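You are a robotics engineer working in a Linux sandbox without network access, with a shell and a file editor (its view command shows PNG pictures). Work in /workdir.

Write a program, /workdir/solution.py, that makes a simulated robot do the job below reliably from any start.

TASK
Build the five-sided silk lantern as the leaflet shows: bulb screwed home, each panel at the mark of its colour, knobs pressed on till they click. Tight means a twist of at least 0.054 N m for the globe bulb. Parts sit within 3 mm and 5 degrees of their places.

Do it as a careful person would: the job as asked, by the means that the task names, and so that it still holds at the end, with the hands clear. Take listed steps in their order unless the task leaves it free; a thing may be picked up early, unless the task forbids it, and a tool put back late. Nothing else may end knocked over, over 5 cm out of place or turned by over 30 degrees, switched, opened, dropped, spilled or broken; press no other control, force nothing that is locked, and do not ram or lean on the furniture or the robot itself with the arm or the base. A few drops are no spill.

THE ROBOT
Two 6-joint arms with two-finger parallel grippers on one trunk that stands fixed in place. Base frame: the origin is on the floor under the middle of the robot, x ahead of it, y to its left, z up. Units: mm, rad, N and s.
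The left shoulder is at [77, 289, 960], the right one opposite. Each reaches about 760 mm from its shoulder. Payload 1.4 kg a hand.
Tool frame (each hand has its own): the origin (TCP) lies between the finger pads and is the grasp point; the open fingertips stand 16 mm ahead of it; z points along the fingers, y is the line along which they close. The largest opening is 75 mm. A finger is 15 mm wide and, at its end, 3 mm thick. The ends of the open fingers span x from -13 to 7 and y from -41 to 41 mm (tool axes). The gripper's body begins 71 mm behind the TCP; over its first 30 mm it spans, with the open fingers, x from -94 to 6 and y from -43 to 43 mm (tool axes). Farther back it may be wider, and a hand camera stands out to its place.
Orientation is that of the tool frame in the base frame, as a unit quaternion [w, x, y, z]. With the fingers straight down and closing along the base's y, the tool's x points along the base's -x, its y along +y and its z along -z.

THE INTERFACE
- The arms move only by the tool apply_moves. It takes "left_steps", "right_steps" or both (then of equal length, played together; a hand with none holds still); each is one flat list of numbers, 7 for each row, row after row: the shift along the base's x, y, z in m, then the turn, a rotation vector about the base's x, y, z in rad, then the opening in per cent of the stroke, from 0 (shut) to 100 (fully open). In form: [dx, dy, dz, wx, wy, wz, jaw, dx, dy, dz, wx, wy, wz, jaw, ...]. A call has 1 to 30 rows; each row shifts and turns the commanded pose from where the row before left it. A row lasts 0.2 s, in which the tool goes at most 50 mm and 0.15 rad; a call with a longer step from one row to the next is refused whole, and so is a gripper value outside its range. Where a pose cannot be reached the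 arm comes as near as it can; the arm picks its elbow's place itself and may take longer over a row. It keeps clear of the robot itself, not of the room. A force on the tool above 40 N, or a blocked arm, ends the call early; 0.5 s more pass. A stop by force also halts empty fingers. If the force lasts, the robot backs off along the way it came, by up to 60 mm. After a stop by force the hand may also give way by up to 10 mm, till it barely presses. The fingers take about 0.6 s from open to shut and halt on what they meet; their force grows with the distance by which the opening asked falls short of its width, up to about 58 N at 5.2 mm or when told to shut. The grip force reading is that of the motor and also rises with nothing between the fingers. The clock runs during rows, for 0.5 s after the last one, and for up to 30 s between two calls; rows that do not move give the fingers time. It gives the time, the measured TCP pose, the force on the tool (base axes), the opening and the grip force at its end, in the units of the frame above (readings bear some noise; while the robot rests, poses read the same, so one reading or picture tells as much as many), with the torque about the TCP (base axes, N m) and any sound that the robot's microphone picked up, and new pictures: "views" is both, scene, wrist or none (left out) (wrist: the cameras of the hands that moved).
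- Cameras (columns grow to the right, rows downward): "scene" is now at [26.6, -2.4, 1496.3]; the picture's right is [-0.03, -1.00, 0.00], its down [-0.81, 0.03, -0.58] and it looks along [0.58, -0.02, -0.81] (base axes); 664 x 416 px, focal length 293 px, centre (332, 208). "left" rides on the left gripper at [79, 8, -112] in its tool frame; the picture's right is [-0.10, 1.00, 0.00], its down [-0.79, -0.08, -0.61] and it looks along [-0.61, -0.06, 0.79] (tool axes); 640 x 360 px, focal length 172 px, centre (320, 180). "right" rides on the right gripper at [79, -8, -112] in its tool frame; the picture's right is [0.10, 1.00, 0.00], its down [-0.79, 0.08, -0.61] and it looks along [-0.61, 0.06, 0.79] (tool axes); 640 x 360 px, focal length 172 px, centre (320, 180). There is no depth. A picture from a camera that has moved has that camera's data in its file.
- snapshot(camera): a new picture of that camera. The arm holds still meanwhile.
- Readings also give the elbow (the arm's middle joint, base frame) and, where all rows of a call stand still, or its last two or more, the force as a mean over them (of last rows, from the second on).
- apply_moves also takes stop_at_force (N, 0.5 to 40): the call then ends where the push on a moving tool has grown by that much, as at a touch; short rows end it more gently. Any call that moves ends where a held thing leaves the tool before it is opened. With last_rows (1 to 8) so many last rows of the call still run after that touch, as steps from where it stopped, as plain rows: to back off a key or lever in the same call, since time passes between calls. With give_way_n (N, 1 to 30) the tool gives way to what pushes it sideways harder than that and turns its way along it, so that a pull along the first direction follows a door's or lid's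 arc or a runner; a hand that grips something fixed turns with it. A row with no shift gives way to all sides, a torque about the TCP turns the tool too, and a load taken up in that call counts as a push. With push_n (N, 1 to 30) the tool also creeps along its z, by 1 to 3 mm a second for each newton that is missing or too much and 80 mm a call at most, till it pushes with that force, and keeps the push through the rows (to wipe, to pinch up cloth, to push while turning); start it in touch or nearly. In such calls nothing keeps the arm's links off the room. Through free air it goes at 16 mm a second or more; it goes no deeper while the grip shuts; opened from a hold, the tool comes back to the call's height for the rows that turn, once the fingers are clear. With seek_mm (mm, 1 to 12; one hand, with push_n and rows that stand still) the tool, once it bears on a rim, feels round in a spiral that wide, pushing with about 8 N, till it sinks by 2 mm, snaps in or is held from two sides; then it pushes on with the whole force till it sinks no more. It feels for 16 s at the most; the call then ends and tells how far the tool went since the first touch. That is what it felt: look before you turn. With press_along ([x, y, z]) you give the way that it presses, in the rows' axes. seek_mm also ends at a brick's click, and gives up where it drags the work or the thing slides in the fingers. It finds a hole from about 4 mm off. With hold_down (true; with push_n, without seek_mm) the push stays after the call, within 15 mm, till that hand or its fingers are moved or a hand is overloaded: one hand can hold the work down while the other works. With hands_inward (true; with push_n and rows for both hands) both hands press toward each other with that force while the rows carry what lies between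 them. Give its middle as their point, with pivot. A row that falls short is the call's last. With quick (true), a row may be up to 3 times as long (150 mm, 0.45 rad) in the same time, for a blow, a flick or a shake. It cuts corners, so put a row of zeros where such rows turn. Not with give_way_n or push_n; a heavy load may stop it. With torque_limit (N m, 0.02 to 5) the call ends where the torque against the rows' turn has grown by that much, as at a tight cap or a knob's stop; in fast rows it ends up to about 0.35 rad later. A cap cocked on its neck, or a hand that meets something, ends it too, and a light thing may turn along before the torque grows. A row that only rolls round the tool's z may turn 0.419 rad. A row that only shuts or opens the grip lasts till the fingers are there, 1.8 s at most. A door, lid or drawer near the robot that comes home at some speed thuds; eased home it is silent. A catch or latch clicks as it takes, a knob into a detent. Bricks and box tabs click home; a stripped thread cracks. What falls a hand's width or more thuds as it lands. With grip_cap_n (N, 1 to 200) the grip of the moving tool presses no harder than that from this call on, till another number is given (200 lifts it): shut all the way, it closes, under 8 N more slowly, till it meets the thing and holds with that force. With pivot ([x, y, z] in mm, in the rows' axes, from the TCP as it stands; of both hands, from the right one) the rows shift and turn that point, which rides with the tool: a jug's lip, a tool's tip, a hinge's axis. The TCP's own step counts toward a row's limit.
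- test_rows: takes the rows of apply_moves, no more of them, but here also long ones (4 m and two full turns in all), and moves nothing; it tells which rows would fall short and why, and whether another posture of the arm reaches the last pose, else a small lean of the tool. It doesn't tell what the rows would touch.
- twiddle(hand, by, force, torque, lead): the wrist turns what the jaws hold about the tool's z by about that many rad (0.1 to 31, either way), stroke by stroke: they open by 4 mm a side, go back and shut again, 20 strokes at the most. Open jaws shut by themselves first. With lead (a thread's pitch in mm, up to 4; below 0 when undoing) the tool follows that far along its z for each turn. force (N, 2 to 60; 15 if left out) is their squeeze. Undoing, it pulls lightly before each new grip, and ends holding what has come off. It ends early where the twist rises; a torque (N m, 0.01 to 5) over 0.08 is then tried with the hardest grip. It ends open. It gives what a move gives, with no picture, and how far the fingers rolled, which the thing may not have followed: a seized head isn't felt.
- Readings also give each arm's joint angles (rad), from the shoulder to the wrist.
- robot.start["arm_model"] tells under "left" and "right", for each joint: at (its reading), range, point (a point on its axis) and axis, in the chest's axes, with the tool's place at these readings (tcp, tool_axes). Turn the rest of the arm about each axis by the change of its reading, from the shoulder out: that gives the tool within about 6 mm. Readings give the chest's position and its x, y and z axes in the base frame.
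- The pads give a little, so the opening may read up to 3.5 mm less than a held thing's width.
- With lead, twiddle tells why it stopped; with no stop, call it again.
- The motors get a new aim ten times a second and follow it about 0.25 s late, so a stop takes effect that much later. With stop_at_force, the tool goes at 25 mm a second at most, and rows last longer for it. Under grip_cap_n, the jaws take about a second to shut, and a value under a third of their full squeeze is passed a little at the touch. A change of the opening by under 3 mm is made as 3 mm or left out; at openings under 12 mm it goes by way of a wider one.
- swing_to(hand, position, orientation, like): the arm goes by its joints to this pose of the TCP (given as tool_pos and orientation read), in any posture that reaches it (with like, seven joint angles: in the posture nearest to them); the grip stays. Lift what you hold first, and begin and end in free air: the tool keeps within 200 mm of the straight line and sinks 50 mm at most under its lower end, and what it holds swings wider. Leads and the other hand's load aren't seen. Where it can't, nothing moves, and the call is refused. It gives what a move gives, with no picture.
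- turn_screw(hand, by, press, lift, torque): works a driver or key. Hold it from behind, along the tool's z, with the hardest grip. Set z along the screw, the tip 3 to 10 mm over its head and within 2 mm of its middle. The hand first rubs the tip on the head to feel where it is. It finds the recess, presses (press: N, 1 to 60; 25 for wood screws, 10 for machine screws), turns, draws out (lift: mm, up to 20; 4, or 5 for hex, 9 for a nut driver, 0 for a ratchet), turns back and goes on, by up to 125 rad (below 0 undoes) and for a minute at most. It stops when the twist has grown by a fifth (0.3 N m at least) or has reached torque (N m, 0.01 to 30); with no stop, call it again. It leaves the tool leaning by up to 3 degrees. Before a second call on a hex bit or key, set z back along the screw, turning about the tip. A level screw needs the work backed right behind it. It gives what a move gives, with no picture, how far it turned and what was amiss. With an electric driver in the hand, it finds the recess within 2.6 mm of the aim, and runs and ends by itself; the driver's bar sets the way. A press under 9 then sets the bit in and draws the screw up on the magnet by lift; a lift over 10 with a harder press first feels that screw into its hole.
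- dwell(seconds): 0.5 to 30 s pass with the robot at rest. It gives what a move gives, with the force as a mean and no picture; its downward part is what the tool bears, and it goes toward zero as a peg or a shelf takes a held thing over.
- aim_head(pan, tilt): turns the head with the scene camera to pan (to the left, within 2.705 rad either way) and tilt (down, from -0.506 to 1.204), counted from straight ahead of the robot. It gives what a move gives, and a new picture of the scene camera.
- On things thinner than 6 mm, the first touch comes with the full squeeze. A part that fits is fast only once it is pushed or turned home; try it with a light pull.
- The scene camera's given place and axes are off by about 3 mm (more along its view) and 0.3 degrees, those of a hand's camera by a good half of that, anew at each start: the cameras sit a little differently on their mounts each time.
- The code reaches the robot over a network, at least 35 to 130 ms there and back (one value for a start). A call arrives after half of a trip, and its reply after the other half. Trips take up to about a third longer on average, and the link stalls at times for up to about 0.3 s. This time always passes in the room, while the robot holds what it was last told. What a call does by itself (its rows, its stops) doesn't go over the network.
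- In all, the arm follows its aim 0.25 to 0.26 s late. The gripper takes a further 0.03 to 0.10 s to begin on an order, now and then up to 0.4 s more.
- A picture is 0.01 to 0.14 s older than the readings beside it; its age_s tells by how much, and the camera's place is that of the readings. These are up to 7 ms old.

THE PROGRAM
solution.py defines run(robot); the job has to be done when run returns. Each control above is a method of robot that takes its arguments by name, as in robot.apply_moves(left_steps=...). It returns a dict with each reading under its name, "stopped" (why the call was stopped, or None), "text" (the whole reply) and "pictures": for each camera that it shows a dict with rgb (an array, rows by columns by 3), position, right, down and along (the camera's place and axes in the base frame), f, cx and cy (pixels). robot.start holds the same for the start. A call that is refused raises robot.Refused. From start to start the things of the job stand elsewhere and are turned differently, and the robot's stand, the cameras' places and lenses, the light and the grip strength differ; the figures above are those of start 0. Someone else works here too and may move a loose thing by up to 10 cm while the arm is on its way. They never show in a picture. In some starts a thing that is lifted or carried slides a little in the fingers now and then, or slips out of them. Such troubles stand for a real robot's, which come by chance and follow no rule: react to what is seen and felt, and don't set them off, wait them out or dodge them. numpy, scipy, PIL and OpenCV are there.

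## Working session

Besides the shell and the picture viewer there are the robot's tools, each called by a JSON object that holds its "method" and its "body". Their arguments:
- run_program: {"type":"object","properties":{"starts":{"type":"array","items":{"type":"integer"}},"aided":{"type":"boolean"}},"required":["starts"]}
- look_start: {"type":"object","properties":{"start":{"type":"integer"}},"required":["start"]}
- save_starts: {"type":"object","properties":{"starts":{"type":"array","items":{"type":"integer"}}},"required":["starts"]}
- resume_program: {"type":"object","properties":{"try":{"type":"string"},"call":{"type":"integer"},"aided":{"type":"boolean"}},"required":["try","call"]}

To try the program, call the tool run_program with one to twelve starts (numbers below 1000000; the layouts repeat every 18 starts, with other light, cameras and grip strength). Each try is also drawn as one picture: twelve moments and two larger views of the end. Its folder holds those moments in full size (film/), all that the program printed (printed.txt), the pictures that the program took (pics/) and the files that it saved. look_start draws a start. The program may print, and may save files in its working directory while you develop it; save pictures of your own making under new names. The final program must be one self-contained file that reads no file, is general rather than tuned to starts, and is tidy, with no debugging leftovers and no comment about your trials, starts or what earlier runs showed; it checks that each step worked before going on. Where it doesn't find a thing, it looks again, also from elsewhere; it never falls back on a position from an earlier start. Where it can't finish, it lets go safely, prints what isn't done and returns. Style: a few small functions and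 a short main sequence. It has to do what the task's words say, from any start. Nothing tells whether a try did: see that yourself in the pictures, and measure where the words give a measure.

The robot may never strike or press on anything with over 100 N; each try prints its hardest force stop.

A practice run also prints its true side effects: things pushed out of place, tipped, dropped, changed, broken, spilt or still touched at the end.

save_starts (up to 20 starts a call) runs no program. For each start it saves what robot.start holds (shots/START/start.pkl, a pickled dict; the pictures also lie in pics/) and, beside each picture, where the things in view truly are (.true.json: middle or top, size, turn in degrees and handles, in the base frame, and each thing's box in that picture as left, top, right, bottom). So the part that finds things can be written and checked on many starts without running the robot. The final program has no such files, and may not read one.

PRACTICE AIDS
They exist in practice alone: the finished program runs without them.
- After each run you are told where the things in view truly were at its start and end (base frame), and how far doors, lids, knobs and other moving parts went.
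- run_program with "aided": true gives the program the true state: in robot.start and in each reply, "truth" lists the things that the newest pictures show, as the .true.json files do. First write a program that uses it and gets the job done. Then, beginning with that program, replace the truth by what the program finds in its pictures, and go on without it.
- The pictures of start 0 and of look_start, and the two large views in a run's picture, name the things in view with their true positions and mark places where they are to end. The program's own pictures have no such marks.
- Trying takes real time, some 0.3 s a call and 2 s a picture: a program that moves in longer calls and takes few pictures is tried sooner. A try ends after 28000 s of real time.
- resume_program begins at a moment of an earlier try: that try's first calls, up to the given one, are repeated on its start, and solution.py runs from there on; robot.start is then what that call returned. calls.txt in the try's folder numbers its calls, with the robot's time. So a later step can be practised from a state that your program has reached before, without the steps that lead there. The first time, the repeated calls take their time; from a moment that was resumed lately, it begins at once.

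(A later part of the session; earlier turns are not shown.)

```bash
cd /workdir; cat src/p3_parts.py src/p4_arm.py
```

```text
# ---------------------------------------------------------------- the parts (origins on their undersides)

TABLE, DECK, SOCKET_TOP, HOLE_RADIUS = 740.0, 34.2, 60.0, 72.2
POST_HEIGHT, PIN_LENGTH, TENON_LENGTH = 111.7, 18.2, 14.0
PANEL_HEIGHT, RING_HEIGHT, GLOBE_HEIGHT, KNOB_HEIGHT = 110.0, 10.0, 44.5, 10.4
KEY = np.array([[-5.4, -6.3, 0], [1.0, -6.3, 0], [8.35, 0, 0], [1.0, 6.3, 0], [-5.4, 6.3, 0]])


def corner(k):
    return turn(2, k * FIFTH) @ shift(HOLE_RADIUS, 0, DECK)


def side(k):
    """Frame in the middle between posts k and k + 1, with x along the side."""
    return turn(2, (k + 0.5) * FIFTH) @ shift(HOLE_RADIUS * math.cos(FIFTH / 2), 0, DECK) @ turn(2, math.pi / 2)


def base_shape():
    shape = Shape().face(polygon(5, 95.06, DECK), "wood")
    for k in range(5):
        shape.face(place(side(k), rectangle((-16, 16), (-16.6, -7.2))), "wood", cut_out=True, sides=(1, 2, 3))
        shape.face(place(corner(k), KEY), "wood", cut_out=True)
    shape.body(np.r_[polygon(5, 95.06), polygon(5, 95.06, DECK)]).body(np.r_[polygon(5, 106), polygon(5, 106, 16)])
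    return shape.turned((DECK, 18.5), (SOCKET_TOP + 1, 16))


def post_shape():
    shape = Shape().cone((0, 11.3), (POST_HEIGHT, 11.3), "walnut").rim(0, 11.3, "walnut")
    shape.cone((POST_HEIGHT, 2.87), (POST_HEIGHT + PIN_LENGTH - 3, 2.87), "brass", 1.5)
    return shape.turned((POST_HEIGHT, 2), (POST_HEIGHT + PIN_LENGTH, 1)).turned((-TENON_LENGTH, 6), (0, 6))


def ring_shape():
    shape = Shape().face(polygon(5, 93.0, RING_HEIGHT), "wood").face(polygon(5, 50.2, RING_HEIGHT), "wood", cut_out=True)
    band = [polygon(5, radius, z)[:2] for radius in (50.2, 93.0) for z in (0, RING_HEIGHT)]
    for k in range(5):
        shape.face(polygon(8, 3.9) + polygon(5, HOLE_RADIUS, RING_HEIGHT)[k], "wood", cut_out=True)
        shape.body(place(turn(2, k * FIFTH), np.vstack(band)))
    return shape


def bulb_shape():
    shape = Shape(plain=True).ball(GLOBE_HEIGHT, 20.5, "white").cone((12.4, 9.9), (35, 18.1), "white")
    return shape.rim(12.4, 9.9, "white").turned((0, 6.2), (12.4, 6.2))


def gripper_shape(opening):
    """The fingers and the body of a hand, in the tool frame."""
    shape = Shape().body(box_corners((-96, 10), (-50, 50), (-200, -68)))
    for sign in (-1, 1):
        sections = [box_corners((back, 7), (sign * opening / 2, sign * (opening / 2 + thick)), [z])
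                    for z, back, thick in ((17, -9, 3), (-10, -26, 9), (-70, -94, 26))]
        shape.body(np.vstack(sections[:2])).body(np.vstack(sections[1:]))
    return shape


def holder_shape():
    shape = Shape().face(polygon(24, 25, 15), "wood", 9).face(polygon(12, 7.4, 18), "wood", cut_out=True)
    return shape.turned((0, 26), (18, 26))


def furniture_shape():
    """The leaflet's stand and what stands round the work place, from the leaflet's lower left corner."""
    shape = Shape().body([[x, y, z] for y in (5, -430) for x, z in ((-5, 0), (145, 265), (300, 0), (300, 265))])
    shape.body(box_corners((10, 300), (-470, -1500), (0, 275))).body(box_corners((-600, 300), (50, 600), (0, 90)))
    return shape.body(box_corners((-600, 0), (-930, -1500), (0, 110)))


BASE, POST, RING, BULB, HOLDER = base_shape(), post_shape(), ring_shape(), bulb_shape(), holder_shape()
KNOB = Shape(plain=True).ball(KNOB_HEIGHT, 9.75, "brass").cone((0, 6.5), (7, 9.1), "brass", 1.5).rim(0, 6.5, "brass")
PANELS = {colour: Shape(plain=True).prism(rectangle((-37, 37), (-2, 2)), PANEL_HEIGHT, colour)
          for colour in (*COLOURS, "silk")}
LEAFLET = Shape().face([[0, 0, 0], [0, -425, 0], [155, -425, 260], [155, 0, 260]], "white", 6)
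POST_RACK = Shape().prism(rectangle((-27.5, 27.5), (-115, 115)), 30, "wood")
PANEL_RACK = Shape().prism(rectangle((-46, 46), (-95.7, 95.7)), 23, "wood")
POST_BORES = [shift(0, 45 * k, 18) @ turn(2, math.pi) for k in range(2, -3, -1)]
PANEL_SLOTS = [shift(0, 36 * k, 6) for k in range(2, -3, -1)]
LYING_BULB = shift(z=5.5) @ turn(1, rad(70.5))

# How a sort of part is handled: tool poses in its frame; turns that leave it the same; the opening before the grip,
# the width in it and the squeeze; how far it is lifted; the height over its seat at which it starts to go in; the tip
# that goes in first; and how far it may sit off in the fingers (mm and degrees in the tool's axes).
Kind = namedtuple("Kind", "grasps turns opening width squeeze lift entry tip slip")
BULBS = Kind(np.array([grasp @ turn(2, rad(roll)) @ shift(z=-6) for roll in (0, -18, 18)
                       for grasp in hand_poses((0, 0, GLOBE_HEIGHT), [0], range(-70, 71, 10))]),
             spins(24), 54, 38.3, 25, 50, 8.5, 0.0, (1.5, 1.5, 1.5, 2, 2, 2))
POSTS = Kind(hand_poses((0, 0, 100), range(0, 360, 6), range(0, 41, 10)),
             spins(1), 36, 21.6, 200, 50, TENON_LENGTH, -TENON_LENGTH, (1.5, 1.5, 1.5, 0.7, 2, 0.1))
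SILKS = Kind(np.concatenate([hand_poses((x, 0, 92), [0], range(-20, 51, 10)) for x in (0, -10)]),
             spins(2), 22, 3.0, 200, 100, POST_HEIGHT, 0.0, (1.0, 1.5, 1.0, 0.7, 0.7, 0.7))
RINGS = Kind(np.array([side(0) @ shift(z=-DECK + 2 + 6 * abs(pose[2, 0])) @ pose @ shift(z=-16)
                       for pose in hand_poses((0, 0, 0), (0, 180), range(-20, 31, 10))]),
             spins(5), 54, 33.6, 200, 40, PIN_LENGTH, 0.0, (1.5, 1.5, 1.5, 1.5, 1.5, 1.0))
KNOBS = Kind(hand_poses((0, 0, KNOB_HEIGHT), [0], range(-10, 41, 10)) @ shift(z=-10.5),
             spins(24), 34, 18.0, 200, 40, PIN_LENGTH - RING_HEIGHT, 0.0, (1.5, 1.5, 1.5, 1, 1, 0.1))


# ---------------------------------------------------------------- the arms

STIFFNESS = np.array([80, 80, 70, 12, 12, 10]) * 1e3
SLACK = np.array([[-7, -23, -19, -10, -9, -10], [7, 23, 12, 10, 9, 10]]) * 1e-3
BACKLASH = 2.2e-3
OFFSET_DOUBT = np.r_[np.radians([1.5, 2.0, 2.0, 3.0, 2.5, 2.5]), 5.0, 5.0, 4.0]
STROKE = 75.0


class Setback(Exception):
    """A step did not work out."""


class Arm:
    """An arm, steered by joint angles; what its camera sees corrects the offsets of its joint readings."""

    def __init__(self, robot, name):
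        self.robot, self.name, self.side = robot, name, 1 if name == "left" else -1
        self.offsets, self.doubt = np.zeros(9), np.diag(np.r_[OFFSET_DOUBT, np.zeros(6)] ** 2)
        self.q = self.watched = self.held = self.hold = self.grasp = None
        self.read(robot.start)
        self.aim, self.push, self.jaw, self.adrift = self.q, 0.0, STROKE, True
        self.mount = inv(self.pose) @ Picture(robot.start["pictures"][name]).pose

    def read(self, reply):
        value = {key[len(self.name) + 1:]: v for key, v in reply.items() if key.startswith(self.name)}
        q = np.array(value["joint angles"])[JOINTS]
        q += np.linalg.pinv(jacobian(self.side, q)[:3]) @ (value["tool_pos"] - forward(self.side, q)[:3, 3])
        if self.q is not None:
            q[0] = np.clip(self.q[0], q[0] - BACKLASH, q[0] + BACKLASH)
            moved = np.minimum(np.abs(q - self.q), 0.5)
            self.doubt += np.diag(np.r_[0.01 * moved + 0.0007, np.full(3, 2.0 * moved.max()), np.zeros(6)] ** 2)
        self.q, self.opening, self.reply, self.picture = q, value["opening"], reply, None
        self.force, self.twist = np.array(value.get("mean force", value["wrist_force"])), value["wrist_torque"][2]

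    @property
    def pose(self):
        return shift(*self.offsets[6:]) @ forward(self.side, self.q + self.offsets[:6])

    def posture(self, pose):
        return inverse(self.side, shift(*-self.offsets[6:]) @ pose) - self.offsets[:6]

    def play(self, aims, jaw=None, rest=1, **options):
        """Send postures as rows, split where they are too far apart, and then some rows of rest."""
        self.jaw = self.jaw if jaw is None else jaw
        aims = [self.aim, *np.clip(aims, LIMITS[0], LIMITS[1])]
        aims += aims[-1:] * rest
        rows = [[*twist * [1e-3, 1e-3, 1e-3, 1, 1, 1], self.jaw / STROKE * 100]
                for a, b in zip(aims, aims[1:]) for twist in self.steps(a, b)]
        self.aim = aims[-1]
        for first in range(0, len(rows), 30):
            steps = {self.name + "_steps": np.ravel(rows[first:first + 30]).tolist()}
            self.read(self.robot.apply_moves(**steps, **options))
            if self.reply["stopped"] or "out of reach" in self.reply["text"]:
                self.aim, self.push, self.adrift = self.q, 0.0, True
                raise Setback("the %s arm was stopped: %s" % (self.name, self.reply["stopped"] or "out of reach"))

    def steps(self, a, b):
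        for count in itertools.count(1):
            poses = forward(self.side, np.linspace(a, b, count + 1))
            twists = np.array([twist_to(*pair) for pair in zip(poses, poses[1:])])
            if np.all(np.linalg.norm(twists.reshape(-1, 2, 3), axis=2) < [48, 0.14]):
                return twists

    def swing(self, q):
        """Go to a posture in a way that also tells the robot afresh where it is meant to be."""
        pose = forward(self.side, q)
        x, y, z, w = Rotation.from_matrix(pose[:3, :3]).as_quat()
        self.read(self.robot.swing_to(hand=self.name, position=pose[:3, 3].tolist(), orientation=[w, x, y, z],
                                      like=np.insert(q, 2, 0.0).tolist()))
        self.aim, self.push, self.adrift = q, 0.0, False

    def follow(self, postures, push=0.0, **options):
        """Pass through the postures, leading each joint by its friction, and bearing down with a push (N)."""
        give = -jacobian(self.side, self.q)[2] / STIFFNESS
        aims, lead, last = [], np.clip(self.aim - self.q - self.push * give, *(1.3 * SLACK)), self.q
        for q, force in zip(postures, np.linspace(self.push, push, 4)[1:].tolist() + [push] * len(postures)):
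            step = q - last
            least = SLACK * np.interp(np.abs(step), (0.003, 0.015), (0.55, 0.9))
            lead = np.where(step > 3e-4, np.maximum(lead, least[1]), np.where(step < -3e-4, np.minimum(lead, least[0]), lead))
            aims.append(q + lead + force * give)
            last = q
        aims[-1], self.push = last + lead + push * give, push
        self.play(aims, **options)

    def glide(self, goal, step=15.0, **options):
        """Move the tool along a straight line."""
        start = self.pose
        twist = twist_to(start, goal)
        count = int(max(np.linalg.norm(twist[:3]), 250 * np.linalg.norm(twist[3:])) / step) + 1
        self.follow([self.posture(nudged(start, twist * (k + 1) / count)) for k in range(count)], **options)

    def aside(self, twists, point):
        """Postures that shift a point sideways and turn it about the vertical, with the light joints alone."""
        joints = [0, 3, 4, 5]
        weights = np.array([1, 1, 0.1, 15, 15, 60])
        postures = np.tile(self.q, (len(twists), 1))
        postures[:, joints] += np.linalg.lstsq((self.sway(point)[:, joints].T * weights).T, (twists * weights).T, None)[0].T
        return postures

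    def settle(self, goal, within=0.7, tip=np.zeros(3), tries=4):
        """Repeat small sideways corrections until a point that rides with the tool is over its goal."""
        for _ in range(tries):
            miss = twist_to(self.pose @ shift(*tip), goal @ shift(*tip)) * [1, 1, 0, 1, 1, 1]
            if np.linalg.norm(miss[:2]) < within and abs(miss[5]) < 0.015 * within:
                return
            self.follow(self.aside(miss[None], place(self.pose, tip)))

    def stir(self, goal, tip, radius, yaw, push):
        """Bear down lightly and move the tip round its goal in widening loops, so that it finds its hole."""
        phase = np.linspace(0, 1, 28)
        size = np.abs(np.sin(math.pi * phase ** 1.5)) ** 0.7
        loops = np.c_[radius * np.sin(22 * phase), radius * np.sin(17 * phase + 1), np.zeros((28, 3)), yaw * np.sin(13 * phase)]
        miss = twist_to(self.pose @ shift(*tip), goal @ shift(*tip)) * [1, 1, 0, 0, 0, 1]
        self.follow(self.aside(miss + size[:, None] * loops, place(self.pose, tip)), push)

    def bear(self, push):
        self.follow([self.q] * 4, push, rest=2)

    def grip(self, opening, **options):
        self.play([self.aim], jaw=opening, rest=4, **options)

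    def look(self):
        """The picture of the hand's camera, with the solids of the hand that block its view."""
        self.picture = self.picture or Picture(self.robot.snapshot(camera=self.name)["pictures"][self.name])
        self.picture.pose = self.pose @ self.mount
        if self.held:
            self.held.pose = self.pose @ self.hold
        return self.picture, gripper_shape(self.opening).solids(self.pose, 1.0)

    def sway(self, point):
        """How a change of the offsets moves a frame at this point that rides with the tool."""
        rates = np.c_[jacobian(self.side, self.q + self.offsets[:6]), np.eye(6, 3)]
        return np.r_[rates[:3] + np.cross(rates[3:].T, point - self.pose[:3, 3]).T, rates[3:]]

    def watch(self, thing):
        """Let the Kalman filter follow this thing beside the offsets; gives the doubt of its pose as the hand sees it."""
        if thing is self.watched:
            self.doubt[9:, 9:] += 0.04 * thing.doubt
        else:
            self.watched, self.doubt = thing, block_diag(self.doubt[:9, :9], thing.doubt)
        self.shows = np.c_[-self.sway(thing.pose[:3, 3]), np.eye(6)]
        return self.shows @ self.doubt @ self.shows.T

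    def learn(self, fit):
        """Share a fit's surprise between the offsets and the watched thing's pose, which is returned."""
        total, before = self.shows @ self.doubt @ self.shows.T, self.pose
        gain = self.doubt @ self.shows.T @ np.linalg.inv(total)
        self.offsets = self.offsets + gain[:9] @ twist_to(self.watched.pose, fit.pose)
        self.doubt = self.doubt - gain @ (total - fit.covariance) @ gain.T
        return self.pose @ inv(before) @ fit.pose
```

```bash
cd /workdir; cat src/p5_room.py src/p6_survey.py
```

```text
# ---------------------------------------------------------------- the room, and ways through it

# Balls that cover an arm: the link that carries each, its centre there and its radius.
ARM_BALLS = np.array([[2, 120, 0, 60, 40], [2, 185, 0, 60, 40], [3, 0, 0, 0, 42], [4, 35, 0, 0, 34], [4, -20, 0, 0, 34],
                      [6, -44, 0, -135, 38], [6, 35, 0, -122, 26], [6, 84, 0, -120, 28],
                      *[[6, x, y, -92, 24] for x in (-74, -44, -14) for y in (-28, 28)]])
# Sections of a finger: height in the tool frame, thickness, and where its back edge is.
FINGER = ((14.5, 3, -6), (8, 4.5, -9), (0, 6, -14), (-10, 8.5, -21), (-20, 12, -32), (-32, 17, -45), (-48, 23, -62))
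TRUNK = Shape().body(box_corners((-300, 138), (-420, 420), (600, 865)))
for y in (-300, 300):
    TRUNK.body(np.r_[polygon(12, 66, 800), polygon(12, 66, 1030)] + [60, y, 0])


# How far a thing may be from where it is thought to be: mm and degrees, along and about its own level axes.
FIRM, LOOSE = (0.7, 0.7, 0.05, 0.02, 0.02, 0.4), (4, 4, 0.1, 0.05, 0.05, 2)


class Thing:
    """Something in the room. It may stand on another thing; a part also has a kind and, later, a seat."""

    def __init__(self, name, shape, pose, play=LOOSE, kind=None, on=None):
        self.name, self.shape, self.pose, self.play, self.kind, self.on = name, shape, pose, play, kind, on

    @property
    def doubt(self):
        return spread(self.play, upright(self.pose[:3, 3], heading(self.pose[:3, 1]) - math.pi / 2))


def arm_balls(arm, postures, opening, load=()):
    """Centres and radii of balls that cover an arm with its fingers, and the points of a load in the tool frame."""
    fingers = [[6, x, sign * (opening + thick) / 2, z, thick / 2]
               for z, thick, back in FINGER for x in np.linspace(back, 6 - thick / 2, 3) for sign in (-1, 1)]
    balls = np.array([*ARM_BALLS, *fingers, *[[6, *point, 2] for point in load]])
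    frames = np.stack(links(arm.side, postures + arm.offsets[:6]), -3)[..., balls[:, 0].astype(int), :3, :]
    return np.einsum("...ij,...j", frames, np.c_[balls[:, 1:4], np.ones(len(balls))]) + arm.offsets[6:], balls[:, 4]


class Room:
    """The two arms, of which one works while the other is parked, the loose things and the furniture."""

    def __init__(self, robot):
        self.robot, self.things, self.furniture = robot, [], [Thing("trunk", TRUNK, np.eye(4))]
        self.left, self.right = self.arms = Arm(robot, "left"), Arm(robot, "right")
        self.parked = set()

    def add(self, *details, **more):
        self.things.append(Thing(*details, **more))
        return self.things[-1]

    def family(self, thing):
        return [thing] + [rider for other in self.things if other.on is thing for rider in self.family(other)]

    def whole(self, thing):
        return Group(*[(member.shape, inv(thing.pose) @ member.pose) for member in self.family(thing)])

    def move(self, thing, pose):
        change = pose @ inv(thing.pose)
        for member in self.family(thing):
            member.pose = change @ member.pose

    def solids(self, *but):
        return [solid for thing in self.things if thing not in but for solid in thing.shape.solids(thing.pose, 0.7)]

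    def see(self, arm, thing):
        """Find a thing near its place in the hand's picture; that corrects both its pose and the arm's."""
        picture, hand = arm.look()
        fit = locate(picture, self.whole(thing), thing.pose, arm.watch(thing), hand + self.solids(*self.family(thing)))
        if fit.good:
            self.move(thing, arm.learn(fit))
        return fit.good

    def see_held(self, arm):
        picture, hand = arm.look()
        expected = arm.pose @ arm.grasp
        fit = locate(picture, arm.held.shape, expected, spread(arm.held.kind.slip, arm.pose, expected),
                     hand + self.solids(arm.held))
        if fit.good:
            arm.hold = inv(arm.pose) @ fit.pose
        return fit.good

    def clearance(self, arm, postures, opening, load=(), but=()):
        """For each posture, the gap between the arm and all else; the fingertips may come down to the table."""
        centres, radii = arm_balls(arm, postures, opening, load)
        gaps = centres[..., 2] - TABLE + np.where(radii < 4, 12, 0)
        for thing in self.things + self.furniture:
            if thing not in but and thing is not arm.held:
                gaps = np.minimum(gaps, thing.shape.distance(thing.pose, centres))
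        return (gaps - radii).min(-1)

    def cost(self, arm, tools, opening, but=(), care=4.0):
        """How awkward tool poses are: leaning, near a joint's limit or near things; infinite where impossible."""
        postures = arm.posture(tools)
        cost = 1 + tools[..., 2, 2] + (0.06 / np.maximum(leeway(postures) - 0.05, 1e-6)) ** 2
        fair = cost < 6
        if fair.any():
            cost[fair] += (care / np.maximum(self.clearance(arm, postures[fair], opening, but=but), 1e-6)) ** 2
        return np.where(cost < 12, cost, np.inf)

    def route(self, arm, goal, margin=16.0):
        """Postures that lead to the goal posture past everything, from a roadmap that is checked as needed."""
        load = place(arm.hold, arm.held.shape.filling()) if arm.held else ()
        opening = max(arm.opening, 0 if arm.held else arm.jaw)
        ends = np.array([arm.q, goal])
        at_ends = self.clearance(arm, ends, opening, load) - 1.5

        def free(postures):
            allowed = (at_ends + 40 * np.abs(postures[:, None] - ends).max(-1)).min(1)
            return self.clearance(arm, postures, opening, load) > np.minimum(allowed, margin)

        random, nodes = np.random.default_rng(0), ends
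        blocked = set()
        for scatter in (0.0, 0.12, 0.25, 0.4, 0.6):
            fresh = ends[0] + random.uniform(-0.1, 1.1, (150, 1)) * (goal - ends[0]) + random.normal(0, scatter, (150, 6))
            fresh = fresh[leeway(fresh) > 0.05][:150 * (scatter > 0)]
            nodes = np.r_[nodes, fresh[free(fresh)]] if len(fresh) else nodes
            lengths = np.linalg.norm((nodes[:, None] - nodes) * [1, 1, 1, 0.5, 0.5, 0.25], axis=2) + 0.15
            for _ in range(80):
                for a, b in blocked:
                    lengths[a, b] = lengths[b, a] = np.inf
                before, path = dijkstra(lengths, indices=1, return_predecessors=True)[1], [0]
                while path[-1] != 1 and before[path[-1]] >= 0:
                    path.append(before[path[-1]])
                if path[-1] != 1:
                    break
                bad = [(a, b) for a, b in zip(path, path[1:])
                       if not free(np.linspace(nodes[a], nodes[b], int(lengths[a, b] / 0.025))).all()]
                if not bad:
                    return nodes[path[1:]]
                blocked.update(bad)
        return None

    def go(self, arm, pose, jaw=None):
        """Take the tool to a pose in free air, with the other arm out of the way."""
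        self.park(self.left if arm is self.right else self.right)
        self.parked.discard(arm.name)
        self.travel(arm, pose, jaw)

    def park(self, arm):
        if arm.name not in self.parked:
            self.travel(arm, hand_pose((225, 470 * arm.side, 990), 0))
            self.parked.add(arm.name)

    def travel(self, arm, pose, jaw=None):
        arm.jaw, goal = arm.jaw if jaw is None else jaw, arm.posture(pose)
        if arm.adrift:
            arm.swing(arm.q)
        path = self.route(arm, goal) if leeway(goal) > 0 else None
        if path is None:
            raise Setback("no way for the %s arm" % arm.name)
        arm.follow([q for q in path for _ in range(2)][:-1])


# ---------------------------------------------------------------- finding the parts with the head camera

def head_picture(room, pan=0.0, tilt=1.0):
    for arm in room.arms:
        room.park(arm)
    return Picture(room.robot.aim_head(pan=pan, tilt=tilt)["pictures"]["scene"])


def best_fit(picture, shape, poses, others=()):
    fits = [locate(picture, shape, pose, spread((5, 5, 0.1, 0.05, 0.05, 4)), others, 0.7, 2) for pose in poses]
    return max(fits, key=lambda fit: fit.share * fit.count ** 0.3)


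def spot(room, picture, shape, yaws, size, rest=np.eye(4), but=()):
    """Search the work place in front of the leaflet for a shape, at least size away from what is known."""
    def allowed(points):
        x, y, _ = place(inv(room.leaflet), points).T
        gaps = [thing.shape.distance(thing.pose, points + 12 * UP) for thing in room.things if thing not in but]
        return (x < -size) & (y < 35 - size) & (np.min([*gaps, 370 + x], 0) > size)

    cells = [room.leaflet @ upright((x, y, 0), rad(yaw)) @ rest
             for x in range(-50, -400, -100) for y in range(-10, -950, -100) for yaw in yaws]
    others = room.solids(*but)
    return best_fit(picture, shape, scan(picture, shape, cells, others, allowed, 4 if size < 15 else 8)[:4], others)


def match_colours(picture, patches):
    """The colour of each of five patches of points, each colour once."""
    votes = [[picture.likeness(LAYER[colour], picture.pixels(patch)).mean() for colour in COLOURS] for patch in patches]
    return [COLOURS[k] for k in linear_sum_assignment(votes, maximize=True)[1]]


def survey(room):
    picture = head_picture(room)
    cells = [upright((x, y, TABLE), rad(yaw)) for x in range(350, 900, 100) for y in range(50, 750, 100)
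             for yaw in range(-18, 19, 6)]
    room.leaflet = best_fit(picture, LEAFLET, scan(picture, LEAFLET, cells, (), lambda p: p[:, 0] > 0, 10)[:4]).pose
    room.furniture.append(Thing("furniture", furniture_shape(), room.leaflet))
    found = lambda *details, **more: spot(room, picture, *details, **more).pose

    room.base = room.add("base", BASE, found(BASE, range(0, 72, 6), 70), FIRM)
    room.ring = room.add("ring", RING, found(RING, range(0, 72, 8), 60), kind=RINGS)
    stocked = Group((PANEL_RACK, np.eye(4)), *[(PANELS["silk"], slot) for slot in PANEL_SLOTS])
    rack = room.add("panel rack", PANEL_RACK, found(stocked, range(-48, 49, 8), 40))
    colours = match_colours(picture, [place(rack.pose @ slot, box_corners(range(-30, 31, 6), [0], (96, 100, 104)))
                                      for slot in PANEL_SLOTS])
    room.panels = {colour: room.add(colour + " panel", PANELS[colour], rack.pose @ slot, (3, 1, 0.3, 3, 0.2, 1), SILKS, rack)
                   for colour, slot in zip(colours, PANEL_SLOTS)}
    stocked = Group((POST_RACK, np.eye(4)), *[(POST, bore) for bore in POST_BORES])
    rack = room.add("post rack", POST_RACK, found(stocked, range(-30, 31, 6), 25))
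    room.posts = [room.add("post", POST, rack.pose @ bore, (1, 1, 0.3, 2, 2, 0.1), POSTS, rack) for bore in POST_BORES]
    room.bulb = room.add("bulb", BULB, found(BULB, range(0, 360, 15), 5, LYING_BULB), (5, 5, 0.2, 0.1, 0.5, 8), BULBS)
    room.holder = room.add("holder", HOLDER, found(HOLDER, [0], 20))
    room.knobs = [room.add("knob", KNOB, found(KNOB, [0], 8), kind=KNOBS) for _ in range(5)]
```

```bash
cd /workdir; cat dev/x0.py dev/util.py dev/ov.py dev/a33.py dev/mk.sh; cat tmp/layouts.txt | head -60; ls dev runs
```

```text
# ---- experiment helpers
import pickle
np.set_printoptions(precision=2,suppress=True,linewidth=200)
LOG=[]
DEG=np.array([1,1,1,57.3,57.3,57.3])
class Rec:
    """robot wrapper that logs"""
    def __init__(s,robot): s._r=robot; s.start=robot.start; s.Refused=robot.Refused; s.n=0; s.last=robot.start; s.truth=robot.start.get('truth'); LOG.append(dict(robot.start,call='start'))
    def __getattr__(s,k):
        f=getattr(s._r,k)
        def g(**kw):
            r=f(**kw); s.n+=1; s.last=r
            if r.get('truth'): s.truth=r['truth']
            LOG.append(dict(r,call=k,kw=kw,n=s.n))
            extra=[l for l in r['text'].split('\n') if l and not l.startswith(('time','left_','right_','chest','head','left joints','right joints'))]
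            if r.get('stopped') or (extra and k!='snapshot'): print('  [%d %s]'%(s.n,k),r.get('stopped') or '',*extra)
            return r
        return g
def note(arm,tag,goal=None,tip=np.zeros(3)):
    LOG[-1].setdefault('notes',[]).append((tag,arm.name,arm.pose,arm.offsets.copy(),arm.aim.copy()))
    print(arm.robot.n,arm.name[0],tag,'p',arm.pose[:3,3].round(1),'' if goal is None else twist_to(goal@shift(*tip),arm.pose@shift(*tip))*DEG,'F',arm.force.round(1),'o',arm.opening)
def shot(arm,tag=''):
    v=arm.look(); LOG[-1]['cam']=v[0].pose; LOG[-1]['tool']=arm.pose; LOG[-1]['tag']=tag; LOG[-1]['arm']=arm.name; return v
def things(T,name): return [t for t in T if name in t['name']]
def truth_base(t): return upright(t['centre'],rad(t['yaw']+90))@shift(-10.13,0,-30)
def save(): pickle.dump(LOG,open('log.pkl','wb'))
def see_base(arm,B,cov=None,reach=24,angles=(-6,-3,0,3,6),others=()):
    cov=spread([.3,.3,.3,.1,.1,.2]) if cov is None else cov
    pic,occ=shot(arm,'base'); occ=occ+list(others)
    sc,P=search(pic,BASE,[B@turn(2,rad(a)) for a in angles],grid(reach,3),occ)
    sw=arm.sway(B[:3,3]); f=Fit([(pic,occ)],BASE,B,cov+sw@arm.doubt@sw.T,P)
    print(arm.robot.n,'base',round(sc,2),f.count,round(f.share,2),twist_to(B,f.pose)*DEG,end=' ')
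    out=arm.learn(f,B,cov) if f.share>0.6 else B
    print('off',np.degrees(arm.offsets[:6]),arm.offsets[6:]); return out
def joint_go(arm,goal,**kw):
    q=arm.posture(goal); assert leeway(q)>0,(goal,q); arm.follow([q],**kw)
def guard(f):
    def run(robot):
        try: f(Rec(robot))
        finally: save()
    return run
def truth_room(robot,foot=((515,348),(521,-77)),T=None):
    room=Room(robot); T=T or robot.truth; loose=spread([3,3,.3,.1,.1,1.5])
    room.base=Thing('base',Group((BASE,np.eye(4))),truth_base(things(T,'base')[0]),spread([.3,.3,.3,.1,.1,.2]))
    ps=things(T,'post'); c=np.mean([t['centre'] for t in ps],0); P=upright((c[0],c[1],740),rad(ps[0]['yaw']))
    room.post_rack=Thing('post rack',POST_RACK,P,loose); room.posts=[Thing('post',POST,P@b,spread([1.5,1.5,.5,1,1,1])) for b in POST_BORES]
    ps=things(T,'panel'); c=np.mean([t['centre'] for t in ps],0); P=upright((c[0],c[1],740),rad(ps[0]['yaw']))
    room.panel_rack=Thing('panel rack',PANEL_RACK,P,loose)
    room.panels={t['name'].split()[0]:Thing(t['name'],PANELS[t['name'].split()[0]],upright(t['centre'],rad(t['yaw']))@shift(z=-55),None) for t in ps}
    t=things(T,'ring')[0]; room.ring=Thing('ring',RING,upright((*t['centre'][:2],740),rad(t['yaw']+90))@shift(-8.9),loose)
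    room.knobs=[Thing('knob',KNOB,upright((*t['centre'][:2],740)),spread([3,3,.3,.1,.1,.1])) for t in things(T,'knob')]
    room.things=[room.base,room.post_rack,room.panel_rack,room.ring,*room.posts,*room.panels.values(),*room.knobs]
    a,b=np.array(foot,float); F=upright((*a,740),heading(b-a)+math.pi/2)
    room.furniture.append(Thing('boards',Shape().body([[x,y,z] for y in(0,-425) for x,z in((0,0),(155,260),(300,0),(300,260))]).body(box_corners((15,300),(-480,-1500),(0,270))).body(box_corners((-600,300),(50,600),(0,90))),F))
    return room
def observe(room,arm,thing,shape=None,but=(),view=None,need=0.55,**_):
    shape=shape or thing.shape
    pic,hand=view or shot(arm,thing.name); pic.pose=arm.pose@arm.mount; hand=gripper_shape(arm.opening).solids(arm.pose,1.0)
    oth=hand+room.solids(thing,arm.held,*but)+(arm.held.shape.solids(arm.pose@arm.hold,1.5) if arm.held else [])
    sw=arm.sway(thing.pose[:3,3]); C=thing.doubt+sw@arm.doubt@sw.T
    f=locate(pic,shape,thing.pose,C,oth,tries=10)
    print(arm.robot.n,'see',thing.name,f.count,round(f.share,2),twist_to(thing.pose,f.pose)*DEG)
    LOG[-1].setdefault('fits',[]).append((thing.name,inv(pic.pose)@f.pose))
    if f.share>need: thing.pose=arm.learn(f,thing.pose,thing.doubt)
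    return f
def see_held(arm,sig,view=None,oth=()):
    pic,hand=view or shot(arm,'held'); pic.pose=arm.pose@arm.mount; hand=gripper_shape(arm.opening).solids(arm.pose,1.0)
    E=arm.pose@arm.hold; f=Fit([(pic,hand+list(oth))],arm.held.shape,E,spread(sig,arm.pose,E))
    print(arm.robot.n,'held',f.count,round(f.share,2),twist_to(arm.hold,inv(arm.pose)@f.pose)*DEG,'sd',np.sqrt(np.diag(f.covariance))*DEG)
    LOG[-1].setdefault('fits',[]).append((arm.held.name,inv(pic.pose)@f.pose))
    if f.share>0.4: arm.hold=inv(arm.pose)@f.pose
    return f
def press(arm,force,rows=4,base=None):
    q=arm.q if base is None else base
    arm.play(np.linspace(arm.aim,q+jacobian(arm.side,arm.q).T@np.array([0,0,-force,0,0,0.])/STIFFNESS,rows+1)[1:],rest=2)
def rel(arm,goal,tag):
    print(arm.robot.n,arm.name[0],tag,twist_to(goal,arm.pose@arm.hold)*DEG,'F',arm.force.round(1),'o',arm.opening)

def see_posts(room,arm,ks,view):
    pic,hand=view; pic.pose=arm.pose@arm.mount; hand=gripper_shape(arm.opening).solids(arm.pose,1.0); out=[]
    for k in ks:
        E=room.base.pose@corner(k); oth=hand+(arm.held.shape.solids(arm.pose@arm.hold,1.) if arm.held else [])+[s for sh,at in room.base.shape.members if np.abs(at-corner(k)).max()>1e-6 and sh is not BASE for s in sh.solids(room.base.pose@at,1)]
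        f=Fit([(pic,oth)],POST,E,spread([.3,.3,.3,1.2,1.2,.1]),reaches=(4,3,2,1.5,1.2)); top=f.pose@shift(z=POST_HEIGHT); out.append(top)
        LOG[-1].setdefault('fits',[]).append(('post',inv(pic.pose)@f.pose))
        print('   post',k,f.count,round(f.share,2),'top off (own axes)',(inv(E@shift(z=POST_HEIGHT))@top)[:3,3],'sd',np.sqrt(np.diag(f.covariance))[3:5]*111)
    return out
import io,base64,zlib
def _named():
    out={k:v for k,v in globals().items() if isinstance(v,Shape)}
    for k,v in list(globals().items()):
        if isinstance(v,dict) and k.isupper(): out.update({(k,c):s for c,s in v.items() if isinstance(s,Shape)})
    return out
def checkpoint(room,tag):
    names={id(v):k for k,v in _named().items()}; names[id(room.robot)]='robot'
    class P(pickle.Pickler):
        def persistent_id(s,o):
            if isinstance(o,type) and o.__name__ in globals() and globals()[o.__name__] is o and o.__module__==Room.__module__: return ('class',o.__name__)
            if isinstance(o,dict) and 'pictures' in o: return 'reply'
            return names.get(id(o))
    buf=io.BytesIO(); P(buf).dump(room); LOG[-1].setdefault('ck',{})[tag]=(room.robot.n,base64.b85encode(zlib.compress(buf.getvalue()))); print('CHECKPOINT',tag,room.robot.n)
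def restore(robot):
    named=_named(); named.update(robot=robot,reply=robot.start)
    class U(pickle.Unpickler):
        def persistent_load(s,k): return globals()[k[1]] if k[0]=='class' else named[k]
    robot.n=STATE[0]
    return U(io.BytesIO(zlib.decompress(base64.b85decode(STATE[1])))).load()
def relp(arm,seat,tag):
    t=twist_to(np.eye(4),inv(seat)@arm.pose@arm.hold)*DEG; print(arm.robot.n,tag,t,'F',seat[:3,:3].T@arm.force,'o',arm.opening); return t[2]
def insert(arm,seat,entry,done,yaw=1.0,lead=0.):
    goal=lambda h: raised(seat,h)@inv(arm.hold); tip=(arm.hold@shift(z=-lead))[:3,3]
    arm.glide(goal(entry+5),4); arm.settle(goal(entry+5),0.7,tip); h=relp(arm,seat,'  over'); stuck=0
    while h>done and stuck<3:
        aim=max(h-(6 if h>entry-5 else 30),-1); arm.glide(goal(aim),3 if h>entry-5 else 6); h=relp(arm,seat,'  down')
        if h>max(aim+3,done):
            before=h; arm.stir(goal(h),tip,2+1.2*stuck,rad(yaw)*(1+stuck),3); h=relp(arm,seat,'  stirred'); stuck+=h>before-2
    return h<=done
import sys,glob,pickle,os,json,time
_src=''.join(open(f).read() for f in sorted(glob.glob('/workdir/src/p*.py')))
exec(compile(_src,'src','exec'))
np.set_printoptions(precision=2,suppress=True,linewidth=180)
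def overlay(pic,items,sc=3,box=None,gamma=0.7,rad=6):
    im=cv2.resize((255*(pic.rgb[:,:,::-1]/255.)**gamma).astype(np.uint8),None,fx=sc,fy=sc,interpolation=cv2.INTER_CUBIC)
    for k,P in enumerate(items):
        if isinstance(P,tuple): P=P[0].outline(P[1],pic.eye,P[2] if len(P)>2 else ())[0]
        for u in pic.pixels(np.array(P,float).reshape(-1,3)):
            if np.all(np.abs(u)<5000): cv2.circle(im,tuple(((u+.5)*sc*8-4).astype(int)),rad,[(0,255,0),(0,0,255),(255,255,0),(255,0,255)][k%4],-1,cv2.LINE_AA,3)
    if box is not None: box=[int(max(b,0)) for b in box]; im=im[box[1]*sc:box[3]*sc,box[0]*sc:box[2]*sc]
    return im
def sheet(ims,cols,name='/workdir/tmp/a.png'):
    H=max(i.shape[0] for i in ims); W=max(i.shape[1] for i in ims); rows=(len(ims)+cols-1)//cols
    g=np.zeros((rows*H,cols*W,3),np.uint8)
    for k,i in enumerate(ims): g[k//cols*H:k//cols*H+i.shape[0],k%cols*W:k%cols*W+i.shape[1]]=i
    cv2.imwrite(name,g)
def load(n):
    return pickle.load(open(glob.glob(f'/workdir/runs/{int(n):03d}_*/log.pkl')[0],'rb'))
def truth_base(t): return upright(t['centre'],rad(t['yaw']+90))@shift(-10.13,0,-30)
def shots(n):
    out=[]
    last={}
    for r in load(n):
        last.update({k:v for k,v in r.items() if k.endswith('opening')})
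        if 'cam' in r:
            p=Picture(r['pictures'][r['arm']]); p.pose=r['cam']; p.r=r; p.tool=r['tool']; p.occ=gripper_shape(last[r['arm']+'_opening']).solids(r['tool'],1.0); out.append(p)
    return out
def fitparams(fn,par,views,free,reaches=(3,2,1.5,1.5,1.2,1.2),sig=(3,3,3,2,2,2),verbose=True):
    """views: list of [pic, pose, others]; poses are refitted (weak prior); par dict; free names"""
    n=len(free); exp=[v[1].copy() for v in views]
    for reach in reaches:
        H=np.eye(n)*1e-2; g=np.zeros(n); keepers=[]; tot=0; ok=0; ss=0
        S=fn(**par); Sd=[fn(**{**par,k:par[k]+1e-3}) for k in free]
        for v,e in zip(views,exp):
            pic,P,oth=v; pts,tan,lay=S.outline(P,pic.eye,oth); px,nr=pic.outward(pts,tan); keep=pic.contains(px)
            D=[]
            for s in Sd:
                p2=s.outline(P,pic.eye,oth)[0]
                if len(p2)!=len(pts):
                    from scipy.spatial import cKDTree; p2=p2[cKDTree(p2).query(pts)[1]]
                D.append((((pic.pixels(p2)-px)*nr).sum(1)/1e-3).clip(-20,20))
            D=np.array(D).T[keep]
            f=Fit.__new__(Fit); f.pose=P; A,gap,ql=f.measure(pic,oth,S,reach)
            w=(ql>0.08)/(1+(gap/(0.4*reach))**2)**2/0.25
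            pr=np.linalg.inv(spread(sig)); Hpp=A.T*w@A+pr; bp=A.T@(w*gap)+pr@twist_to(P,e); Hpd=A.T*w@D
            Hi=np.linalg.inv(Hpp); H+=D.T*w@D-Hpd.T@Hi@Hpd; g+=D.T@(w*gap)-Hpd.T@Hi@bp; keepers.append((Hi,bp,Hpd))
            good=(ql>0.08)&(np.abs(gap)<0.6); tot+=len(gap); ok+=good.sum(); ss+=(gap[good]**2).sum()
        d=np.linalg.solve(H,g)
        for k,x in zip(free,d): par[k]+=x
        for v,(Hi,bp,Hpd) in zip(views,keepers): v[1]=nudged(v[1],Hi@(bp-Hpd@d))
    if verbose: print({k:(round(float(par[k]),2),round(float(s),2)) for k,s in zip(free,np.sqrt(np.diag(np.linalg.inv(H))))},ok,tot,round((ss/max(ok,1))**.5,2))
    return par
def probe(pic,pts):
    px=pic.pixels(np.array(pts,float)).round().astype(int); return np.array(tones(cv2.blur(pic.rgb,(3,3))[px[:,1],px[:,0]])).T

if os.path.exists('/workdir/tmp/a.png'): os.remove('/workdir/tmp/a.png')
from util import *
# ov.py run cols scale box|- call...
Lg=load(sys.argv[1]); box=None if sys.argv[4]=='-' else [int(x) for x in sys.argv[4].split(',')]
SH={'base':BASE,'post':POST,'ring':RING,'knob':KNOB,'bulb':BULB,'post rack':POST_RACK,'panel rack':PANEL_RACK}
n0=next((v[0]-i for i,r in enumerate(Lg) for v in r.get('ck',{}).values()),0); n0=Lg[1].get('n',n0+1)-1; ims=[]
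for c in sys.argv[5:]:
    r=Lg[int(c.rstrip('n'))-n0]; p=Picture(list(r['pictures'].values())[0]); p.pose=np.eye(4)
    it=[(SH.get(n) or PANELS[n.split()[0]],P) for n,P in r.get('fits',[]) if not c.endswith('n')]
    im=overlay(p,it,int(sys.argv[3]),box); cv2.putText(im,c,(5,15),0,.5,(0,255,255)); ims.append(im)
sheet(ims,int(sys.argv[2]))
from util import *
import util
class Fake:
    Refused=Exception
    def __init__(s,f):
        s.L=pickle.load(open(f,'rb')); s.start=s.L[0]; s.r=next(r for r in s.L if r['call']=='aim_head')
    def aim_head(s,**k): return s.r
def fake_room(f):
    room=Room(Fake(f)); room.parked={'left','right'}; return room
if __name__=='__main__':
  ims=[]; _bf=util.best_fit
  def bf(*a,**k):
    f=_bf(*a,**k); sh.append('%.2f/%d'%(f.share,f.count)); return f
  util.best_fit=bf
  for s in map(int,sys.argv[2:]):
    room=fake_room(glob.glob(f'/workdir/runs/{int(sys.argv[1]):03d}_start{s}/log.pkl')[0]); t=time.time(); sh=[]; survey(room); T=room.robot.r['truth']
    out=[]
    for th in room.things:
        c={'base':[10.13,0,30],'ring':[0,0,5],'bulb':[0,0,32.5],'post':[0,0,58],'knob':[0,0,10]}.get(th.name,[0,0,55])
        key=th.name.split()[0] if 'rack' not in th.name else 'xx'; tt=[x for x in T if key in x['name'] and (key!='bulb' or 'globe' in x['name'])]
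        if tt:
            d=min(np.linalg.norm(place(th.pose@r,np.array(c,float))[:2]-x['centre'][:2]) for x in tt for r in (spins(5) if key=='base' else spins(1))); out.append('%s%.0f'%(key[0:2],d))
    print(s,' '.join(sh),'|',' '.join(out),'%.1fs'%(time.time()-t))
    p=Picture(room.robot.r['pictures']['scene']); c=p.pixels(place(room.leaflet,np.array([-180.,-450,0])))
    ims.append(overlay(p,[(th.shape,th.pose,room.solids(th)) for th in room.things],2,(c[0]-235,c[1]-90,c[0]+235,c[1]+90),rad=4))
  sheet(ims,2)
#!/bin/bash
# mk.sh eN [run tag]
cd /workdir; cat src/p*.py dev/x0.py dev/$1.py > solution.py
if [ -n "$2" ]; then python - "$2" "$3" >> solution.py <<'PY'
import sys,pickle,glob
for r in pickle.load(open(glob.glob(f'/workdir/runs/{int(sys.argv[1]):03d}_*/log.pkl')[0],'rb')):
    if sys.argv[2] in r.get('ck',{}): s=r['ck'][sys.argv[2]]
print('STATE=',repr(s)); print('resume at call',s[0],file=sys.stderr)
PY
fi
python -c "import ast;ast.parse(open('solution.py').read())"
--- start 0
[312.4, 108.8, 966.6] [251.4, -480.1, 962.8] [-0.033, 0.951] [-0.0, -0.1, 959.9] 292.6 171.9 171.9
   blue silk panel [437.0, -288.0, 801.0] [74.0, 4.0, 110.0] -10.0 3 {}
   brass ball knob [360.0, 29.0, 750.0] [20.0, 20.0, 20.0] -43.0 0 {}
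   brass ball knob [379.0, 136.0, 750.0] [20.0, 20.0, 20.0] -147.0 0 {}
   brass ball knob [457.0, 170.0, 750.0] [20.0, 20.0, 20.0] -114.0 0 {}
   five-sided crown ring [580.0, 177.0, 745.0] [177.0, 168.0, 10.0] -89.0 0 {}
   globe bulb [564.0, 357.0, 756.0] [41.0, 41.0, 65.0] 150.0 70 {}
   green silk panel [430.0, -328.0, 801.0] [74.0, 4.0, 110.0] -10.0 3 {}
   grooved post [595.0, -402.0, 816.0] [23.0, 23.0, 144.0] 175.0 0 {}
   grooved post [599.0, -357.0, 816.0] [23.0, 23.0, 144.0] 175.0 0 {}
   grooved post [603.0, -312.0, 816.0] [23.0, 23.0, 144.0] 175.0 0 {}
   grooved post [606.0, -267.0, 816.0] [23.0, 23.0, 144.0] 175.0 0 {}
   grooved post [610.0, -222.0, 816.0] [23.0, 23.0, 144.0] 175.0 0 {}
   lantern base [547.0, -46.0, 770.0] [202.0, 192.0, 60.0] -94.0 0 {}
   purple silk panel [418.0, -395.0, 801.0] [74.0, 4.0, 110.0] -10.0 3 {}
   red silk panel [424.0, -364.0, 801.0] [74.0, 4.0, 110.0] -10.0 3 {}
   yellow silk panel [443.0, -257.0, 801.0] [74.0, 4.0, 110.0] -10.0 3 {}
--- start 1
[270.1, 35.8, 969.2] [331.3, -215.4, 966.3] [-0.159, 1.11] [-0.1, -0.0, 959.9] 330.7 171.9 171.9
   blue silk panel [306.0, -347.0, 801.0] [74.0, 4.0, 110.0] 12.0 3 {}
   brass ball knob [189.0, -122.0, 750.0] [20.0, 20.0, 20.0] -76.0 0 {}
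   brass ball knob [236.0, 61.0, 750.0] [20.0, 20.0, 20.0] -118.0 0 {}
   brass ball knob [241.0, 152.0, 750.0] [20.0, 20.0, 20.0] -52.0 0 {}
   five-sided crown ring [386.0, 137.0, 745.0] [177.0, 168.0, 10.0] -102.0 0 {}
   globe bulb [391.0, 316.0, 756.0] [41.0, 41.0, 65.0] 115.0 70 {}
   green silk panel [314.0, -387.0, 801.0] [74.0, 4.0, 110.0] 12.0 3 {}
   grooved post [429.0, -458.0, 816.0] [23.0, 23.0, 144.0] 172.0 0 {}
   grooved post [436.0, -413.0, 816.0] [23.0, 23.0, 144.0] 172.0 0 {}
   grooved post [442.0, -369.0, 816.0] [23.0, 23.0, 144.0] 172.0 0 {}
   grooved post [449.0, -324.0, 816.0] [23.0, 23.0, 144.0] 172.0 0 {}
   grooved post [456.0, -280.0, 816.0] [23.0, 23.0, 144.0] 172.0 0 {}
   lantern base [378.0, -112.0, 770.0] [202.0, 192.0, 60.0] 84.0 0 {}
   purple silk panel [329.0, -453.0, 801.0] [74.0, 4.0, 110.0] 12.0 3 {}
   red silk panel [322.0, -422.0, 801.0] [74.0, 4.0, 110.0] 12.0 3 {}
   yellow silk panel [299.0, -316.0, 801.0] [74.0, 4.0, 110.0] 12.0 3 {}
--- start 2
[269.5, -12.4, 968.8] [183.9, -525.8, 967.7] [-0.187, 1.047] [-0.1, -0.1, 959.9] 288.7 171.9 171.9
   blue silk panel [376.0, -417.0, 801.0] [74.0, 4.0, 110.0] 1.0 3 {}
   brass ball knob [276.0, 38.0, 750.0] [20.0, 20.0, 20.0] -139.0 0 {}
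   brass ball knob [319.0, -32.0, 750.0] [20.0, 20.0, 20.0] -75.0 0 {}
   brass ball knob [333.0, 23.0, 750.0] [20.0, 20.0, 20.0] 107.0 0 {}
   five-sided crown ring [462.0, 75.0, 745.0] [177.0, 168.0, 10.0] -90.0 0 {}
   globe bulb [445.0, 250.0, 756.0] [41.0, 41.0, 65.0] 75.0 69 {}
   green silk panel [376.0, -458.0, 801.0] [74.0, 4.0, 110.0] 1.0 3 {}
   grooved post [512.0, -529.0, 816.0] [23.0, 23.0, 144.0] 180.0 0 {}
   grooved post [512.0, -484.0, 816.0] [23.0, 23.0, 144.0] 180.0 0 {}
   grooved post [512.0, -439.0, 816.0] [23.0, 23.0, 144.0] 180.0 0 {}
   grooved post [513.0, -394.0, 816.0] [23.0, 23.0, 144.0] 180.0 0 {}
   grooved post [513.0, -349.0, 816.0] [23.0, 23.0, 144.0] 180.0 0 {}
   lantern base [385.0, -187.0, 770.0] [202.0, 192.0, 60.0] -173.0 0 {}
   purple silk panel [378.0, -525.0, 801.0] [74.0, 4.0, 110.0] 1.0 3 {}
   red silk panel [377.0, -494.0, 801.0] [74.0, 4.0, 110.0] 1.0 3 {}
   yellow silk panel [375.0, -386.0, 801.0] [74.0, 4.0, 110.0] 1.0 3 {}
--- start 3
[271.1, 30.2, 967.0] [194.4, -524.9, 1000.4] [-0.298, 0.995] [0.0, -0.1, 959.9] 263.2 171.9 171.9
   blue silk panel [310.0, -343.0, 801.0] [74.0, 4.0, 110.0] 10.0 3 {}
   brass ball knob [210.0, 63.0, 750.0] [20.0, 20.0, 20.0] -30.0 0 {}
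   brass ball knob [260.0, 10.0, 750.0] [20.0, 20.0, 20.0] -53.0 0 {}
   brass ball knob [271.0, 195.0, 750.0] [20.0, 20.0, 20.0] -84.0 0 {}
dev:
a1.py
a10.py
a11.py
a12.py
a13.py
a14.py
a15.py
a16.py
a17.py
a18.py
a19.py
a2.py
a20.py
a21.py
a22.py
a23.py
a24.py
a25.py
a26.py
a27.py
a28.py
a29.py
a3.py
a30.py
a31.py
a32.py
a33.py
a4.py
a5.py
a6.py
a7.py
a8.py
a9.py
e1.py
e10.py
e11.py
e12.py
e13.py
e14.py
e15.py
e2.py
e3.py
e4.py
e5.py
e6.py
e7.py
e8.py
e9.py
k2.py
kin.py
lib0.py
mk.sh
mont.py
ov.py
pics.py
t1.txt
util.py
vis0.py
x0.py

runs:
002_start1
003_start1
004_start1
005_start1
006_start1
007_start1
008_start1
009_start1
010_start1
011_start1
012_start1
013_start1
014_start1
015_start1
016_start1
017_start1
018_start1
019_start1
020_start1
021_start0
021_start1
021_start2
021_start3
021_start4
021_start5
021_start6
021_start7
021_start8
```

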